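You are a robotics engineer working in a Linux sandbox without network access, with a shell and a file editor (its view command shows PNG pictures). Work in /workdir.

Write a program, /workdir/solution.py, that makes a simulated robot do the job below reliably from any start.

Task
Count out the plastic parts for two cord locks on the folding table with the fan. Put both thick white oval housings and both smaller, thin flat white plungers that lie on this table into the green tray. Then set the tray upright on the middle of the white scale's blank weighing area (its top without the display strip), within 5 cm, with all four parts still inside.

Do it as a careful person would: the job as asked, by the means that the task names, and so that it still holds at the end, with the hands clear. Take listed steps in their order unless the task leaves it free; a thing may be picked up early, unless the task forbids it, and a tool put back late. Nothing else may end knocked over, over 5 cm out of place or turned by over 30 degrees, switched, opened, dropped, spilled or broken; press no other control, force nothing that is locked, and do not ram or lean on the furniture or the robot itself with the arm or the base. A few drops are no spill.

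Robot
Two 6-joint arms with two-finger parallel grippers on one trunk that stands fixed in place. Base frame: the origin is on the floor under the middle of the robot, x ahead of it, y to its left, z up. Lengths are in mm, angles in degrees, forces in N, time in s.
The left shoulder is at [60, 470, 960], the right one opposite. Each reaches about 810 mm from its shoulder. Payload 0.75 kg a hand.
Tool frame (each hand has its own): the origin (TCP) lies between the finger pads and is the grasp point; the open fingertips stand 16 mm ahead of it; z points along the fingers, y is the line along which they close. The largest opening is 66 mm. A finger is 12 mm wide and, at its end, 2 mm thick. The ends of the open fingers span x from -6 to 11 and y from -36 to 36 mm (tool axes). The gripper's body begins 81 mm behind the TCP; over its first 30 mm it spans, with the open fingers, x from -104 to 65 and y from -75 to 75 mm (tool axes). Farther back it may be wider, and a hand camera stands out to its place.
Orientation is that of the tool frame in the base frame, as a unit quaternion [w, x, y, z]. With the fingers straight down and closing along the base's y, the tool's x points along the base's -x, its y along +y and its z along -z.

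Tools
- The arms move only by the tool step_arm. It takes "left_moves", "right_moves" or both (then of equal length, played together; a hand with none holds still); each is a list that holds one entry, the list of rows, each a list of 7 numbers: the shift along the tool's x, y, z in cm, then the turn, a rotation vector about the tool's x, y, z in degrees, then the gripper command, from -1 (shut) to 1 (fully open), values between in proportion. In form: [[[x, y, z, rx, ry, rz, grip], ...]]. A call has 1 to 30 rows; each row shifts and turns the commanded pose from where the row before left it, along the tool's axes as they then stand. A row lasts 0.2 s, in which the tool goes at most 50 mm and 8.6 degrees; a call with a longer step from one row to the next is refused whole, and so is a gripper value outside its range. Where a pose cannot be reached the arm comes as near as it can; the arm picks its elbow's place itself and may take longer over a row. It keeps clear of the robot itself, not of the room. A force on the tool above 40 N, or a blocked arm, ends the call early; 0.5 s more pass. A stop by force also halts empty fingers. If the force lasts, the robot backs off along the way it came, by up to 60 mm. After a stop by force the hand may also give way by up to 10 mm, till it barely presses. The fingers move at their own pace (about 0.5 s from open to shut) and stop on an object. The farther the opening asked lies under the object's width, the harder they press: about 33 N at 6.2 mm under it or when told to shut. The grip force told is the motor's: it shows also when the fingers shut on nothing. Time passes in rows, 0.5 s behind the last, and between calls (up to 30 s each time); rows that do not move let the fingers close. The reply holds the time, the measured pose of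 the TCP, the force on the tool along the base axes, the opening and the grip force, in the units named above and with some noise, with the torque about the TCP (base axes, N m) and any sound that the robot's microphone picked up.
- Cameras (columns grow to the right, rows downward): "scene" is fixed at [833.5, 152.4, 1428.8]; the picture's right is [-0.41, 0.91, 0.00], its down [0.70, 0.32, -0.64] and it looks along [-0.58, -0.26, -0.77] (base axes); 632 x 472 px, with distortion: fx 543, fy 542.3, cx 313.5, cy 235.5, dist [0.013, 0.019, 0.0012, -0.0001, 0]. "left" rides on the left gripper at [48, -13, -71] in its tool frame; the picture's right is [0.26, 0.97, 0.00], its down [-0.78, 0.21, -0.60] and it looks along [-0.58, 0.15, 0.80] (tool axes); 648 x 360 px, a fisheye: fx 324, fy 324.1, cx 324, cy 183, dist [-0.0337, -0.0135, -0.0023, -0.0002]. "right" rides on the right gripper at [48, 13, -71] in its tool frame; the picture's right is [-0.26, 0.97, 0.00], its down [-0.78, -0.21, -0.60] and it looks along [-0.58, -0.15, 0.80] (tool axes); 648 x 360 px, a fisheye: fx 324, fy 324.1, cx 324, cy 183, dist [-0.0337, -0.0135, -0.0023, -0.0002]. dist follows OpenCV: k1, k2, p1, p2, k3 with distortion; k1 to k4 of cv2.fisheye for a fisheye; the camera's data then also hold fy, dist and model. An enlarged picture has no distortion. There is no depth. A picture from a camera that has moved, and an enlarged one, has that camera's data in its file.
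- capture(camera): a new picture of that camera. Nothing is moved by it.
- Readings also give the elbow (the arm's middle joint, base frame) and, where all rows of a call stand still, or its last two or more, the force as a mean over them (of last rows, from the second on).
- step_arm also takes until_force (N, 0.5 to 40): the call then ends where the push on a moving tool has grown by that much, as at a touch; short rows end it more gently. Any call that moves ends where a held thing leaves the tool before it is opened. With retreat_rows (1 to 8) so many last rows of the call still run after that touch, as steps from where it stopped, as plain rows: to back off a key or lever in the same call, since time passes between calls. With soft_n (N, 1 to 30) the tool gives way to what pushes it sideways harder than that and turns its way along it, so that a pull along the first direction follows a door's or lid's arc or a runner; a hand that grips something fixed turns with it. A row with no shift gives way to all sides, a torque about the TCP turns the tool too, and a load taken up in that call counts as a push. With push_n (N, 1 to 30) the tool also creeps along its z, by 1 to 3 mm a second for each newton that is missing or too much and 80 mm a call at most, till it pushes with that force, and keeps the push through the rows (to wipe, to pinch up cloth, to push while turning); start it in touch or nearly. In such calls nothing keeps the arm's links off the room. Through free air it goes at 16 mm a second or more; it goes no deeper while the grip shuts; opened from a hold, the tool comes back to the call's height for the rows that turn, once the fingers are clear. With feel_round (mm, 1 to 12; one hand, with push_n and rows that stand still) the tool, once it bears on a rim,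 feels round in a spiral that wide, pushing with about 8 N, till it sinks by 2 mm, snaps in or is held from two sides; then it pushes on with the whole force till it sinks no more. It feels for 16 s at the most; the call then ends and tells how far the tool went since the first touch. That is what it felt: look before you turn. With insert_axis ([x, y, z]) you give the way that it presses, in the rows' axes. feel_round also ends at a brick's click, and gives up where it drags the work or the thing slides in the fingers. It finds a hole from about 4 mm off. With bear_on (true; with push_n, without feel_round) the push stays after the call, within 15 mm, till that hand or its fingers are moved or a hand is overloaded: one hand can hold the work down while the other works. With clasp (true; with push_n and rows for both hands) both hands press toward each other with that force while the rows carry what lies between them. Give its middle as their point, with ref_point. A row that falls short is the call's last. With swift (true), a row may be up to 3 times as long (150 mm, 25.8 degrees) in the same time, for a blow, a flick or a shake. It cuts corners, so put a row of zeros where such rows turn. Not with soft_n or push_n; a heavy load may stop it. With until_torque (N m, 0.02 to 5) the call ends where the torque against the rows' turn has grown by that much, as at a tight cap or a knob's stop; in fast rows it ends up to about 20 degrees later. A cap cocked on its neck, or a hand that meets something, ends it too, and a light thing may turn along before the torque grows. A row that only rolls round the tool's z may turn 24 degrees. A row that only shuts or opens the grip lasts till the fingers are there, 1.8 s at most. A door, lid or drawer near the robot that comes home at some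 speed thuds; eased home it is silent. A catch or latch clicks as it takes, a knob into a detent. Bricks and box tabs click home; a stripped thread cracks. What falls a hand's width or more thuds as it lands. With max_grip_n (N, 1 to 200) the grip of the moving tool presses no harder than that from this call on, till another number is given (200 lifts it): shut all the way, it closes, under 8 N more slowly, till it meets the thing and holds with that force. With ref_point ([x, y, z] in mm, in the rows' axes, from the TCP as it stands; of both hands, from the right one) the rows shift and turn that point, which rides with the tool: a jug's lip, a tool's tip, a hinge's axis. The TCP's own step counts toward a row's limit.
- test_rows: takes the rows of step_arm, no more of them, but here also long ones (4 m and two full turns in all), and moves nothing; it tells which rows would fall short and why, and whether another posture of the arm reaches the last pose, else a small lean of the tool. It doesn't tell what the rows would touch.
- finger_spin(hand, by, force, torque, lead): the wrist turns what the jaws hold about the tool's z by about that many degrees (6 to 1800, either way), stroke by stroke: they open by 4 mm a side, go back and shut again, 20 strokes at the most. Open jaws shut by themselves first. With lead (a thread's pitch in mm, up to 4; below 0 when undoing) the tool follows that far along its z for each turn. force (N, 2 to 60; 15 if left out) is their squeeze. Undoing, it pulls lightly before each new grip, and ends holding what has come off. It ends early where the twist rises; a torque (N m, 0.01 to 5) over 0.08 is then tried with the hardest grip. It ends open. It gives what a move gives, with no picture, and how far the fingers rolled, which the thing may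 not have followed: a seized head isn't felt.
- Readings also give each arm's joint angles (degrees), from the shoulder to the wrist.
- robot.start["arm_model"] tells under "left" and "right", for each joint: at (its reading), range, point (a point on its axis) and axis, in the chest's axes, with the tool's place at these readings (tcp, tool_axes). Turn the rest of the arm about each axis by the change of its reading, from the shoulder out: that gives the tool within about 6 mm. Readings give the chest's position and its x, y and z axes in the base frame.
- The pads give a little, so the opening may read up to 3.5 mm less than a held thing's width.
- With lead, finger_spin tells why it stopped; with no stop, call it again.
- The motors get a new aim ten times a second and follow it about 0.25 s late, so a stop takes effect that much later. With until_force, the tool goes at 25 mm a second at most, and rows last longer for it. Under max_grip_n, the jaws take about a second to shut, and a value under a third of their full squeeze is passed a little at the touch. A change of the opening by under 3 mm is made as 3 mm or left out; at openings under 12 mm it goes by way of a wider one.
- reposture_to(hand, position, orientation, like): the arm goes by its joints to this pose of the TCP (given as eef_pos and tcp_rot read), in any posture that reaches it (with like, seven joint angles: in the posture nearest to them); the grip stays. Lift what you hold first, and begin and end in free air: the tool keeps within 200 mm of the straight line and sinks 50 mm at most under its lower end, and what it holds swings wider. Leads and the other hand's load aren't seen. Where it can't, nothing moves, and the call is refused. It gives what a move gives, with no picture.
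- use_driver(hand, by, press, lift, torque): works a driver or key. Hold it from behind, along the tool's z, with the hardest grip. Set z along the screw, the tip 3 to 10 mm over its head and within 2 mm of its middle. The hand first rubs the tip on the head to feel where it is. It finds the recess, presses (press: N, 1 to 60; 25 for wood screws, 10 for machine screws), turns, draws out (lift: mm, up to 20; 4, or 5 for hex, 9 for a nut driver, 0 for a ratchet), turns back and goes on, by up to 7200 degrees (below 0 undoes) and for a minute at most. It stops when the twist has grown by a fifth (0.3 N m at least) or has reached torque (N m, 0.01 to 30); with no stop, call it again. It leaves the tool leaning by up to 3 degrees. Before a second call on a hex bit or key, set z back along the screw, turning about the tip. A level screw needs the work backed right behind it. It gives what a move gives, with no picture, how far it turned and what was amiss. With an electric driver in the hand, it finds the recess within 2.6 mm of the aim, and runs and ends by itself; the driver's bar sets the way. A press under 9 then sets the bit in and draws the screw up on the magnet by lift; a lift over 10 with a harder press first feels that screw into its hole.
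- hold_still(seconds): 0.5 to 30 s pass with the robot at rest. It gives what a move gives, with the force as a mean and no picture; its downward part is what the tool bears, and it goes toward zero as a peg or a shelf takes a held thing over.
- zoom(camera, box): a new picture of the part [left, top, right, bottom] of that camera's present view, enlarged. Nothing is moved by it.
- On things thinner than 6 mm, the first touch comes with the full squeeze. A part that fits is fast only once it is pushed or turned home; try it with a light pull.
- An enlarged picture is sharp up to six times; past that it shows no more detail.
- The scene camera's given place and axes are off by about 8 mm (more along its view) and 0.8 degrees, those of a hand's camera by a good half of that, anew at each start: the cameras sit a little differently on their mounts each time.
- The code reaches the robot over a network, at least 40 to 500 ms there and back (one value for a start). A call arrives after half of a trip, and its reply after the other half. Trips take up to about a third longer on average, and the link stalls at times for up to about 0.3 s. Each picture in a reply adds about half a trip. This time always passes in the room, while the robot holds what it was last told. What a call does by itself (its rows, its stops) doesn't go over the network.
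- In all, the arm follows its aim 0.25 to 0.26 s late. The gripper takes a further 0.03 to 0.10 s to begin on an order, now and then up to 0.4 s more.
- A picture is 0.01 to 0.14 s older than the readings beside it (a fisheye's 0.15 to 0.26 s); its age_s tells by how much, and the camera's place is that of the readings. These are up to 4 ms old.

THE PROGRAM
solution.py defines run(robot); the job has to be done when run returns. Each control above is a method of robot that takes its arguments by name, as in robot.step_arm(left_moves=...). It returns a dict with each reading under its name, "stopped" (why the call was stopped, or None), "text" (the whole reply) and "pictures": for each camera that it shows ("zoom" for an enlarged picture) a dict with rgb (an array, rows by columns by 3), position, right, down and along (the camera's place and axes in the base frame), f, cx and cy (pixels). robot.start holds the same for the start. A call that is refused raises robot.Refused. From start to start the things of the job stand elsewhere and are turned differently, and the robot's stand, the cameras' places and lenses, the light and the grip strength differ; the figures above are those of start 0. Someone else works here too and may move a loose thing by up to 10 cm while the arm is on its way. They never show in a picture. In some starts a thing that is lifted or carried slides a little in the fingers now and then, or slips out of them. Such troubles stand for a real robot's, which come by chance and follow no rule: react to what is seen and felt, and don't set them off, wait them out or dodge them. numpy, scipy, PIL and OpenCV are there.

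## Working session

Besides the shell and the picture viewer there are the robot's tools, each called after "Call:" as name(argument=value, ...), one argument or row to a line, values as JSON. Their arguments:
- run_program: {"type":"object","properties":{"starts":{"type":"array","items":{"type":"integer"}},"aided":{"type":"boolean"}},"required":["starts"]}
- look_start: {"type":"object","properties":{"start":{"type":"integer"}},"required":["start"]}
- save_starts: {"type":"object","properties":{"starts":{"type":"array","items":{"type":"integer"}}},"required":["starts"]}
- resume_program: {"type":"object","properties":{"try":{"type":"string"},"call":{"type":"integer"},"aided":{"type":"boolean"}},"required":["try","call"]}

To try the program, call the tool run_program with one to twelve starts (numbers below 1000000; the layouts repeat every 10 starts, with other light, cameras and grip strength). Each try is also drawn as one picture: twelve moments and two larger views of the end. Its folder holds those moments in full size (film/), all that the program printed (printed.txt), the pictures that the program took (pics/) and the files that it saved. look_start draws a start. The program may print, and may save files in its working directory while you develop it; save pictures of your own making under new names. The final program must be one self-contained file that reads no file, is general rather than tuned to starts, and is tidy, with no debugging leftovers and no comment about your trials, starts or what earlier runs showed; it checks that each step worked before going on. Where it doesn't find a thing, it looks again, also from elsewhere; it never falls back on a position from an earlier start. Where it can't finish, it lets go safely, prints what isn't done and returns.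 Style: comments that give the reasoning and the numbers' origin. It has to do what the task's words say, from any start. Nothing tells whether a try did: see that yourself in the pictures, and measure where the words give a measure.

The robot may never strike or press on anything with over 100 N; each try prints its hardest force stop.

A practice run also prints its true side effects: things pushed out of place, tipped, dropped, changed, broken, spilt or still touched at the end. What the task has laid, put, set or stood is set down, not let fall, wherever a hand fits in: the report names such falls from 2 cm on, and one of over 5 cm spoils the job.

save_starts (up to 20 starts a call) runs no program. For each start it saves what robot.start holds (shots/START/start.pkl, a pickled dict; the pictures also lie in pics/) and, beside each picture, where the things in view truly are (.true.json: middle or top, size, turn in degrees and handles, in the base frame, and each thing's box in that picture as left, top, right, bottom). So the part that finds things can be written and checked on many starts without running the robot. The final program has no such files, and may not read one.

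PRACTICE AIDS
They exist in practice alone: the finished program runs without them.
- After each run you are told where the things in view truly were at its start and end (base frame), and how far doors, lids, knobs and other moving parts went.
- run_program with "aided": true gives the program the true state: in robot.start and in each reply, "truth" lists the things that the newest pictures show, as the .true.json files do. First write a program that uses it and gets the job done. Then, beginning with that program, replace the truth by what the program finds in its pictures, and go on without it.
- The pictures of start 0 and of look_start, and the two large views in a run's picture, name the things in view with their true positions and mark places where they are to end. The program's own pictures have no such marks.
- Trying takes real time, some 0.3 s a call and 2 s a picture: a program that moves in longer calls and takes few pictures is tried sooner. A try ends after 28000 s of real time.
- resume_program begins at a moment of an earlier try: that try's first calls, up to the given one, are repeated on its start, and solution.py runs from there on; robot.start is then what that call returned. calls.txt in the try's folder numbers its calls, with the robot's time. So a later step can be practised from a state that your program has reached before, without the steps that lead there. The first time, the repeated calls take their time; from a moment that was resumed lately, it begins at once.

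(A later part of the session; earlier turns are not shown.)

```bash
sed -n 860,1378p /workdir/solution.py
```

```text
    def route(self, arm, goal):
        """The goal, after a detour point if that is clearer. A load stays low, so a slip does no harm."""
        start = arm.pose
        middle = arm.between(start, goal, 2)[0]

        def cost(via):
            poses = arm.between(start, via, 5) + arm.between(via, goal, 5)
            costs = [self.cost(arm, pose, max(arm.opening, 25)) for pose in poses]
            if arm.holding and arm.width > 6:
                # A white part that slipped onto the white scale would be hard to find again.
                costs = np.add(costs, [20 * (self.scale.beside(pose.of(TIP)) < 15) for pose in poses])
            return np.mean(costs) + norm(via.p - middle.p) / 50

        detours = itertools.product((0, -60, 60, -120), (0, -80, 80), (0,) if arm.holding else (0, 70))
        return min((middle.shifted(np.array(detour)) for detour in detours), key=cost), goal

    def looks(self, arm, point, distance):
        """Poses from which the camera sees the point between the open fingers, and past tray and scale."""
        radial = bearing(point - arm.shoulder)
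        screens = [thing for thing in (self.tray, self.scale) if thing.beside(point) > -20]
        for twist, lean in itertools.product((0, -30, 30, -60, 60, -90, 90), (-10, 0, 10, 20)):
            pose = Pose.putting(arm.sight(distance), point, attitude(radial + twist, lean))
            line = pose.of(np.linspace(arm.sight(distance - 20), arm.sight(distance - 70), 6))
            hidden = sum(ramp(np.maximum(t.beside(line), line[:, 2] - t.top).min(), 20, -20) for t in screens)
            # The camera looks forward as it is, so leaning back gives the steeper view.
            yield Choice(self.cost(arm, pose, OPEN) + lean / 8 + 40 * hidden + self.doubt(pose), arm, pose)

    def part_grasps(self, arm, part, skews=(0, -10, 10)):
        """Across or along the part. The fingers turn it straight if they come down askew."""
        shape = part.shape
        for quarter, skew, lean in itertools.product(range(4), skews, (-20, -10, 0, 10, 20, 30)):
            span = round(np.abs(toward(90 * quarter + skew)) @ [shape.width, shape.length]
                         - 2 * shape.corner * (np.abs(toward(skew)).sum() - 1))
            pose = Pose.putting(TIP, part.foot, attitude(part.yaw + 90 * quarter + skew, lean))
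            # The housing's ends are round, and the plunger has its pin on a long side.
            uneven = quarter % 2 == (shape is HOUSING)
            cost = max(self.cost(arm, pose.shifted(-back * pose.R[:, 2]), span + FINGER_PLAY, [part])
                       for back in (0, 20, 40, 60))
            # A hand that leans back would have to tip the part to reach into the tray.
            cost += 4 * uneven + (skew / 7) ** 2 + max(-lean, 0) / 8
            yield Choice(cost + self.doubt(pose), arm, pose, part, span)

    def ways_down(self, grasp, point):
        """Poses that bring the held part to the point. It lies flat if the hand leans as it did in the grasp."""
        arm = grasp.arm
        radial, level = bearing(point - arm.shoulder), lean_of(grasp.pose.R)
        for twist, lean in itertools.product((0, -30, 30), (-10, 0, 10, 17, 24, 31)):
            pose = Pose.putting(TIP, point, attitude(radial + twist, lean))
            cost = self.cost(arm, pose, grasp.span + FINGER_PLAY, self.contents)
            yield Choice(cost + ((lean - level) / 11) ** 2 + self.doubt(pose), arm, pose)

    def part_places(self, grasp):
        """Poses that lay the part in the tray: 24 mm or more from its walls, and apart so that all show."""
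        for spot in itertools.product((-36, -27, 0, 27, 36), (-22, -14, 0, 14, 22)):
            point = np.append(self.tray.at(spot), self.tray.base + TRAY_FLOOR)
            # The four spots halfway to the corners come first, as they leave most room for the next part.
            crowding = (margin_cost(-self.tray.beside(point) - TRAY_WALL, 22, 32) + 3 * spot.count(0)
                        + sum(50 * ramp(p.beside(point), 26, 0) ** 2 for p in self.contents))
            for way in self.ways_down(grasp, point):
                yield replace(way, cost=way.cost + crowding)

    def stops(self, thing):
        """Free places where one arm can leave the thing for the other, the easiest for both first."""
        room_needed = thing.shape.length / 2 + 40
        free = self.inland > room_needed
        for other in (self.tray, self.scale, self.fan, *self.nearby):
            if other and other is not thing:
                free &= other.beside(self.places) > room_needed
        places = self.places[::5, ::5][free[::5, ::5]]
        reach = np.hypot(places[:, 0], np.abs(places[:, 1]) + SHOULDER_Y)
        return [replace(thing, xy=xy, base=TABLE_Z) for xy in places[np.argsort(reach)]
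                if norm(xy - thing.xy) > 30][:30]

    def tray_grasps(self, arm, goal):
        """Holds on the tray's wall with which the arm can both lift it and set it down as `goal`."""
        for hold in itertools.product((0, 90, 180, 270), (0, -15, 15), (1, -1), (0, -12, 12, -22, 22)):
            wall, offset, *_ = hold
            # The middle of a long wall gives the tray's weight the shortest lever.
            cost = 3 * (wall % 180 == 0) + abs(offset) / 5
            start, end = wall_pose(self.tray, *hold), wall_pose(goal, *hold)
            cost += (max(self.cost(arm, start, WALL_OPENING, [self.tray, *self.contents]),
                         self.cost(arm, wall_look(arm, start), OPEN, self.contents))
                     + self.cost(arm, end, WALL_OPENING, [self.tray, self.scale, *self.contents]))
            # The two arms' cameras may disagree by 25 mm, so that much reach is kept in hand.
            cost += margin_cost(MAX_STRETCH - max(arm.stretch(start), arm.stretch(end)), 15, 40)
            yield Choice(cost + self.doubt(start), arm, start, goal, hold=hold)


# --------------------------------------------------------------------------------------- the job

ROUNDS = 20        # six do the job when nothing goes wrong
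SURE = 0.25        # the outline score from which a thing counts as seen
MOVED = 130.0      # how far off a thing is sought: the 100 mm that someone may move it, and a camera's error
REACH = 720.0      # along the table from under a shoulder: the stretched arm, the leaning hand, a camera's error
TOLERANCE = 30.0   # of the 50 mm that the task allows; the rest is left for the error of looking


def likeliest(*things):
    return max((thing for thing in things if thing and thing.score > SURE), key=lambda t: t.score, default=None)


class Watch:
    """Follows the tray or the scale with cameras that stand still, for a hand whose own view is blocked.

    Only changes are taken from them, so their errors of place cancel.
    """

    def __init__(self, cameras, thing):
        sightings = {camera: find_outline(camera.look(), thing, MOVED) for camera in cameras}
        # Two cameras place a thing up to 50 mm apart. Farther off, a faint sighting is of something else.
        self.sightings = {camera: seen for camera, seen in sightings.items()
                          if seen.score > SURE and norm(seen.xy - thing.xy) < 55}
        if not self.sightings and max(seen.score for seen in sightings.values()) > 2 * SURE:
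            raise Setback(f"the {thing.shape.name} has been moved")

    def follow(self, thing):
        """The thing as it has been moved since the last call, or None if no move shows."""
        for camera, before in sorted(self.sightings.items(), key=lambda item: -item[1].score):
            after = find_outline(camera.look(), before, MOVED)
            if after.score > max(SURE, 0.5 * before.score):
                # Up to 7 mm or degrees may come from the working hand hiding a part of the outline.
                if norm(after.xy - before.xy) < 7 and abs(after.yaw - before.yaw) < 7:
                    return None

                def moved(old):
                    return replace(old, xy=old.xy + after.xy - before.xy, yaw=old.yaw + after.yaw - before.yaw)

                self.sightings = {each: moved(seen) for each, seen in self.sightings.items()}
                return moved(thing)
        return None


class Job:
    def __init__(self, robot):
        self.arms = [Arm(robot, "left"), Arm(robot, "right")]
        self.scene = SceneCamera(robot)
        self.room = Room()
        self.lost = True          # whether the whole table has to be looked over
        self.delivered = 0        # parts that the fingers still held when deep inside the tray
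        self.all_in_at = None     # the count in the tray at which the table was found bare
        self.handovers = 0        # how often the tray was set down on the way
        self.visits = []          # which arm went where for a part
        self.false_leads = []     # where it then saw none

    # ---- getting about

    def other(self, arm):
        return self.arms[arm is self.arms[0]]

    def clear_height(self, arm):
        """For the fingertips. A held part passes low over the tray's rim, so if it slips it falls under 5 cm."""
        rim = self.room.tray.top if self.room.tray else TABLE_Z + TRAY.height
        return rim + (10 if arm.holding else 15)

    def travel(self, arm, goal):
        if norm(goal.p - arm.pose.p) > 8 or goal.angle_to(arm.pose) > 4:
            arm.rise_to(self.clear_height(arm))
            go = arm.steer if arm.holding else arm.move
            go(*self.room.route(arm, goal))

    def rest(self, arm, watched):
        self.travel(arm, rest_pose(arm, watched))

    def watch(self, thing, working_arm):
        self.rest(self.other(working_arm), thing.xy)
        return Watch([self.other(working_arm), self.scene], thing)

    def best_look(self, point, distance, purpose=None):
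        return cheapest((look for arm in self.arms for look in self.room.looks(arm, point, distance)), purpose)

    def take_up(self, look, point):
        """Only one hand is over the table at a time."""
        self.rest(self.other(look.arm), point[:2])
        self.travel(look.arm, look.pose)
        return look.arm

    def let_go(self):
        """Set down what a hand still holds, and take the open fingers up and clear."""
        for arm in self.arms:
            if arm.holding:
                arm.lower_to_touch(np.append(arm.tip[:2], TABLE_Z))
                arm.grip(arm.width + 20)
            arm.rise_to(self.clear_height(arm) + 8, pace=12)
            if arm.opening < OPEN:
                arm.grip(OPEN)
                arm.height_error /= 2   # about half of what was felt belongs to that posture alone

    # ---- looking

    def survey(self):
        """Find the tray, the scale and what stands in the way, from high above all of them."""
        room = self.room
        views = [arm.look() for arm in self.arms]
        for arm, y in itertools.product(self.arms, (380, 60)):
            self.rest(arm, [480, np.copysign(y, arm.shoulder[1])])
            views.append(arm.look())
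        views.append(self.scene.look())

        def find(view, shape, *more):
            return find_outline(view, Thing(shape, FIELD_MIDDLE), FIELD_HALF, *more)

        tray = likeliest(*(find(view, TRAY) for view in views))
        scale = likeliest(*(face_scale(view, find(view, SCALE)) for view in views))
        if not (tray and scale):
            raise Setback("the tray or the scale is not to be seen")
        room.scale = scale
        room.tray = replace(tray, base=room.support(tray.xy))
        room.fan = likeliest(room.fan, *(find(view, FAN, 0, scale) for view in views))
        room.inland = find_table(views, room.places)
        open_table = np.all([room.inland > 0] + [t.beside(room.places) > 45 for t in (tray, scale, room.fan) if t], 0)
        room.posts = find_posts(views[:-1], room.places, open_table)
        self.lost = False

    def inspect(self, thing, distance):
        """Look down on the tray or the scale; a second time if it turns out to stand elsewhere."""
        for _ in range(2):
            arm = self.take_up(self.best_look(thing.foot, distance, f"look at the {thing.shape.name}"), thing.foot)
            view = arm.look()
            expected, thing = thing, self.find_again(view, thing)
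            # Within 20 mm of the aim, the fingers hide none of the tray's floor.
            if norm(thing.xy - expected.xy) < 20:
                break
        return arm, view, thing

    def find_again(self, view, thing):
        seen = likeliest(find_outline(view, thing, MOVED))
        if not seen:
            self.lost = True
            raise Setback(f"the {thing.shape.name} is not where it was")
        return seen

    def look_into_tray(self):
        room = self.room
        # From 260 mm the picture holds the whole tray, from 340 mm the scale under it too.
        arm, view, tray = self.inspect(room.tray, 340 if room.tray.base > TABLE_Z else 260)
        if max(tray.base, room.support(tray.xy)) > TABLE_Z:
            room.scale = self.find_again(view, room.scale)
            tray = find_outline(view, replace(tray, base=room.support(tray.xy)), 20, 15)
        fitted, motion = arm.fit(view, tray)
        room.tray = tray = fitted or tray
        if tray.base > TABLE_Z:
            room.scale = self.find_again(view.moved_by(motion), room.scale)
        close = arm.zoom(view.moved_by(motion).box_round(tray.foot, 85)).moved_by(motion)
        room.contents = [part for part in find_parts(close, tray.xy, 72, tray.base + TRAY_FLOOR)
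                         if tray.beside(part.xy) < -TRAY_WALL]

    def viewpoints(self):
        """The cameras as they stand; then the hands all round the tray, and all over the table."""
        yield from (self.scene, *self.arms)
        places = [self.room.tray.xy + 110 * toward(angle) for angle in (0, 120, 240)]
        for place in places + list(itertools.product((300, 490), (-380, -180, 120, 350))):
            point = np.append(place, TABLE_Z)
            look = self.best_look(point, 330)
            if look:
                yield self.take_up(look, point)

    def search(self):
        """A part that still lies on the table, or None."""
        for camera in self.viewpoints():
            view = camera.look()
            places = [place for place in find_specks(view)
                      if min(norm(place - arm.shoulder[:2]) for arm in self.arms) < REACH
                      and sum(norm(place - lead) < 20 for lead in self.false_leads) < 2]
            for place in places[:4]:
                box = view.box_round(np.append(place, TABLE_Z), 40)
                for part in find_parts(camera.zoom(box), place, 15) if box else []:
                    return part
        self.all_in_at = len(self.room.contents)
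        self.false_leads = []
        return None

    # ---- the parts

    def fetch(self, part):
        room = self.room

        def effort(arm):
            """The part's place is still rough, so a margin that seems broken does not rule an arm out yet."""
            grasp = min(room.part_grasps(arm, part), key=lambda c: c.cost)
            return 2 * grasp.cost + min(FORBIDDEN, *(c.cost for c in room.part_places(grasp)))

        # An arm that has been here before has failed, so the other gets its turn if it is not much worse.
        arm = min(self.arms, key=lambda arm: effort(arm) + 25 * sum(
            visitor is arm and norm(xy - part.xy) < 12 for visitor, xy in self.visits))
        self.visits.append((arm, part.xy))
        watch = self.watch(room.tray, arm)
        grasp = self.choose_grasp(arm, part, watch)
        room.tried.append(grasp.pose)
        self.pick(grasp)
        self.lay_in_tray(grasp, watch)

    def choose_grasp(self, arm, part, watch):
        """Look at the part and its neighbours from 100 mm above, and choose the grasp by that one view."""
        room = self.room
        self.false_leads.append(part.xy)   # until the part is seen there
        self.travel(arm, cheapest(room.looks(arm, part.foot, 210), "look at the part").pose)
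        view = arm.look()
        room.move_tray(watch.follow(room.tray) or room.tray)
        if room.tray.beside(part.xy) < 60:
            fitted, motion = arm.fit(view, find_outline(view, room.tray, 30, 7.5))
            room.move_tray(fitted or room.tray)
            view = view.moved_by(motion)
        if room.scale.beside(part.xy) < 60:
            room.scale = likeliest(find_outline(view, room.scale, 25, 7.5)) or room.scale
        room.nearby = [p for p in find_parts(view, part.xy, 60) if room.tray.beside(p.xy) > -TRAY_FLANGE]
        if not room.nearby:
            room.tried.append(arm.pose)
            raise Setback("no part lies where one was seen")
        self.false_leads.pop()
        skews = (0, -10, 10, -22, 22, -36, 36)
        return cheapest((c for p in room.nearby for c in room.part_grasps(arm, p, skews)), "grasp the part")

    def pick(self, grasp):
        arm, part, R = grasp.arm, grasp.thing, grasp.pose.R
        # Leaning, a finger stands on one corner, and the patch that meets a flat part lies toward that corner.
        pinch = TIP - 6 * R[2, 0] * X

        def look_again(doubt):
            seen = [p for p in find_parts(arm.look(), part.xy, doubt + 8, least=0.55)
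                    if norm(p.xy - part.xy) < doubt and abs(wrap(p.yaw - part.yaw, 180)) < 20]
            if not seen:
                raise Setback("the part no longer lies as it did")
            return replace(part, xy=min(seen, key=lambda p: norm(p.xy - part.xy) + 8 * (p.shape is not part.shape)).xy)

        arm.opening = grasp.span + FINGER_PLAY
        self.travel(arm, grasp.pose.shifted(-60 * R[:, 2]))
        # An error of the camera's angle counts only with the part's distance from the fingertips, so each
        # look from nearer cuts it down. At 14 mm the fingertips still pass over a housing.
        for doubt, next_stop in ((26, -34 * R[:, 2]), (14, 14 * Z)):
            part = look_again(doubt)
            arm.move(Pose.putting(pinch, part.foot + next_stop, R), pace=12)
        part = look_again(14)
        for tries_left in (2, 1, 0):
            aim = Pose.putting(pinch, part.foot, R)
            arm.move(aim.shifted(11 * Z), pace=8, settle=0)
            arm.lower_to_touch(aim.of(TIP))
            # The camera looks slantwise, so only the felt height fixes the part's place. The pads have to
            # meet it within 3.5 mm of its middle, as its straight flanks are 10 mm long or less.
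            arm.feel_table()
            part = look_again(16)
            if abs((part.foot - arm.pose.of(pinch))[:2] @ R[:2, 0]) < 3.5 or not tries_left:
                break
            arm.rise_to(TABLE_Z + 12, pace=8)
        arm.grip(0, GENTLE_GRIP)
        # The pads give up to 3.5 mm, and the plunger's pin adds 2 mm to its width.
        if not part.shape.width - 4 < arm.width < grasp.span + 3:
            raise Setback(f"the fingers closed to {arm.width:.0f} mm, which is not the {part.shape.name}")

    def lay_in_tray(self, grasp, watch):
        """Or, if this arm cannot reach into the tray, on the table for the other arm."""
        room, arm = self.room, grasp.arm
        room.nearby.remove(grasp.thing)
        # A part that hangs low may itself have pushed the tray, so further tries go higher.
        for height in self.clear_height(arm) + np.array([0, 4, 8, 8, 8]):
            inside = cheapest(room.part_places(grasp))
            place = (inside or cheapest((replace(way, cost=way.cost + rank)
                                         for rank, stop in enumerate(room.stops(grasp.thing))
                                         for way in room.ways_down(grasp, stop.foot)), "pass the part on")).pose
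            above = (height - place.of(TIP)[2]) * Z
            arm.rise_to(height, pace=16)
            self.travel(arm, place.shifted(above))
            moved = watch.follow(room.tray)
            if moved:
                room.move_tray(moved)
                continue
            # As much of the rim as shows beside the shut fingers mends the error of the looks from farther off.
            seen, _ = arm.fit(arm.look(), room.tray)
            if inside and seen:
                spot = room.tray.own(place.of(TIP))
                place = place.shifted(np.append(seen.at(spot) - room.tray.at(spot), 0))
                room.move_tray(seen)
                arm.move(place.shifted(above), pace=10, settle=0)
            # A part that hangs askew reaches up to 12 mm below the fingertips.
            if arm.ease_to(place.shifted(12 * Z), Z):
                break
            room.tried.append(place)
        else:
            raise Setback("the way down into the tray is not clear")
        self.delivered += bool(inside)
        arm.lower_to_touch(place.of(TIP))
        arm.grip(arm.width + 10)

    # ---- the tray

    def choose_tray_move(self):
        """Onto the scale if one arm can well do that; else to a place on the table from which the other can."""
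        room = self.room

        def best_move(goal):
            return cheapest(c for arm in self.arms for c in room.tray_grasps(arm, goal))

        direct = best_move(replace(room.tray, xy=room.scale.at(BLANK_MIDDLE), base=room.scale.top))
        # A second grasp is worth it to avoid about two margins that are only just kept.
        if not direct or direct.cost > 20 * (1 + self.handovers):
            relay = next(filter(None, map(best_move, room.stops(room.tray))), None)
            if relay and not (direct and direct.cost < relay.cost + 10):
                self.handovers += 1
                return relay
        if not direct:
            raise Setback("there is no safe way to carry the tray")
        return direct

    def grasp_tray(self, arm, hold):
        """Two looks in the grasp's own attitude: at the whole tray, then at the wall from 15 mm above it."""
        room = self.room

        def before_wall(back):
            pose = wall_pose(room.tray, *hold)
            return pose.shifted(-back * pose.R[:, 2])

        def look_from(pose, doubt, turning):
            self.travel(arm, pose)
            view = arm.look()
            seen, _ = arm.fit(view, find_outline(view, room.tray, doubt, turning))
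            # The hold was chosen for the old place, and its margins don't cover a much different one.
            if not seen or norm(seen.xy - room.tray.xy) > 45:
                raise Setback("the tray no longer stands as it did")
            room.move_tray(seen)

        look_from(wall_look(arm, before_wall(0)), 36, 15)
        look_from(before_wall(WALL_DEPTH + 15), 12, 0)
        arm.opening = WALL_OPENING
        arm.move(before_wall(WALL_DEPTH + 10), pace=10, settle=2)
        if not arm.ease_to(before_wall(0), -arm.pose.R[:, 2]):
            raise Setback("the fingers do not get past the tray's rim")
        arm.grip(0)
        if not arm.holding or arm.width > 6:
            raise Setback(f"the fingers closed to {arm.width:.0f} mm on the tray's 2 mm wall")

    def carry_tray(self):
        room = self.room
        arm, view, scale = self.inspect(room.scale, 340)
        room.scale = arm.fit(view, scale)[0] or scale
        choice = self.choose_tray_move()
        arm, goal, hold = choice.arm, choice.thing, choice.hold
        watch = self.watch(room.scale, arm)
        room.tried.append(choice.pose)
        if goal.base > TABLE_Z:
            # The arm's error goes with its attitude, so the scale is placed in the one that will carry the tray.
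            look = Pose.putting(arm.sight(260), room.scale.foot, choice.pose.R)
            if room.cost(arm, look, OPEN) < FORBIDDEN:
                self.travel(arm, look)
                room.scale = watch.follow(room.scale) or room.scale
                room.scale = arm.fit(arm.look(), room.scale)[0] or room.scale
        self.grasp_tray(arm, hold)
        off_aim = arm.pose.p - wall_pose(room.tray, *hold).p

        def holding(tray):
            return wall_pose(tray, *hold).shifted(off_aim)

        # 23 mm above the scale leave room for droop and sag, and are still under 5 cm above the table.
        lifted = replace(room.tray, base=room.scale.top + 23)
        arm.rise_to(holding(lifted).of(TIP)[2], pace=8)
        room.scale = watch.follow(room.scale) or room.scale
        for _ in range(4):
            xy = room.scale.at(BLANK_MIDDLE) if goal.base > TABLE_Z else goal.xy
            arm.steer(holding(replace(lifted, xy=xy)))
            moved = watch.follow(room.scale)
            if not moved:
                break
            room.scale = moved
        room.move_tray(replace(lifted, xy=xy, base=goal.base))
        arm.move(holding(room.tray).shifted(10 * Z), pace=6, settle=0)
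        arm.lower_to_touch(holding(room.tray).of(TIP))
        # In two steps, so that the tray settles while the fingers still steady it.
        for opening in (14, 28):
            arm.grip(opening)
        arm.move(arm.pose.shifted(-(WALL_DEPTH + 25) * arm.pose.R[:, 2]), pace=10, settle=0)

    # ---- the whole

    def missing(self):
        return Counter(WANTED) - Counter(part.shape for part in self.room.contents)

    def tray_in_place(self):
        return not self.lost and norm(self.room.tray.xy - self.room.scale.at(BLANK_MIDDLE)) < TOLERANCE

    def next_step(self):
        """Do the next thing that is missing. True once all is done and the hands are clear."""
        self.let_go()
        self.room.nearby = []
        if self.lost:
            self.survey()
        self.look_into_tray()
        # Sight and touch should both count four. If only one does, a bare table has to bear it out.
        counted = [not self.missing(), self.delivered >= sum(WANTED.values())]
        if not (all(counted) or any(counted) and self.all_in_at == len(self.room.contents)):
            part = self.search()
            if part:
                self.fetch(part)
            elif not any(counted):
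                raise Setback("a part is nowhere to be seen")
        elif not self.tray_in_place():
            self.carry_tray()
        else:
            for arm in self.arms:
                self.rest(arm, self.room.tray.xy)
            return True
        return False


def run(robot):
    job = Job(robot)
    for _ in range(ROUNDS):
        try:
            if job.next_step():
                print("Done: the tray stands on the scale with the four parts in it.")
                return
        except (Setback, robot.Refused) as setback:
            print("Setback:", setback)
    try:
        job.let_go()
    except (Setback, robot.Refused) as setback:
        print("A hand could not get clear:", setback)
    for shape, number in job.missing().items():
        print(f"Not done: {number} {shape.name}(s) not seen in the tray.")
    if not job.tray_in_place():
        print("Not done: the tray is not on the middle of the scale's weighing area.")
```

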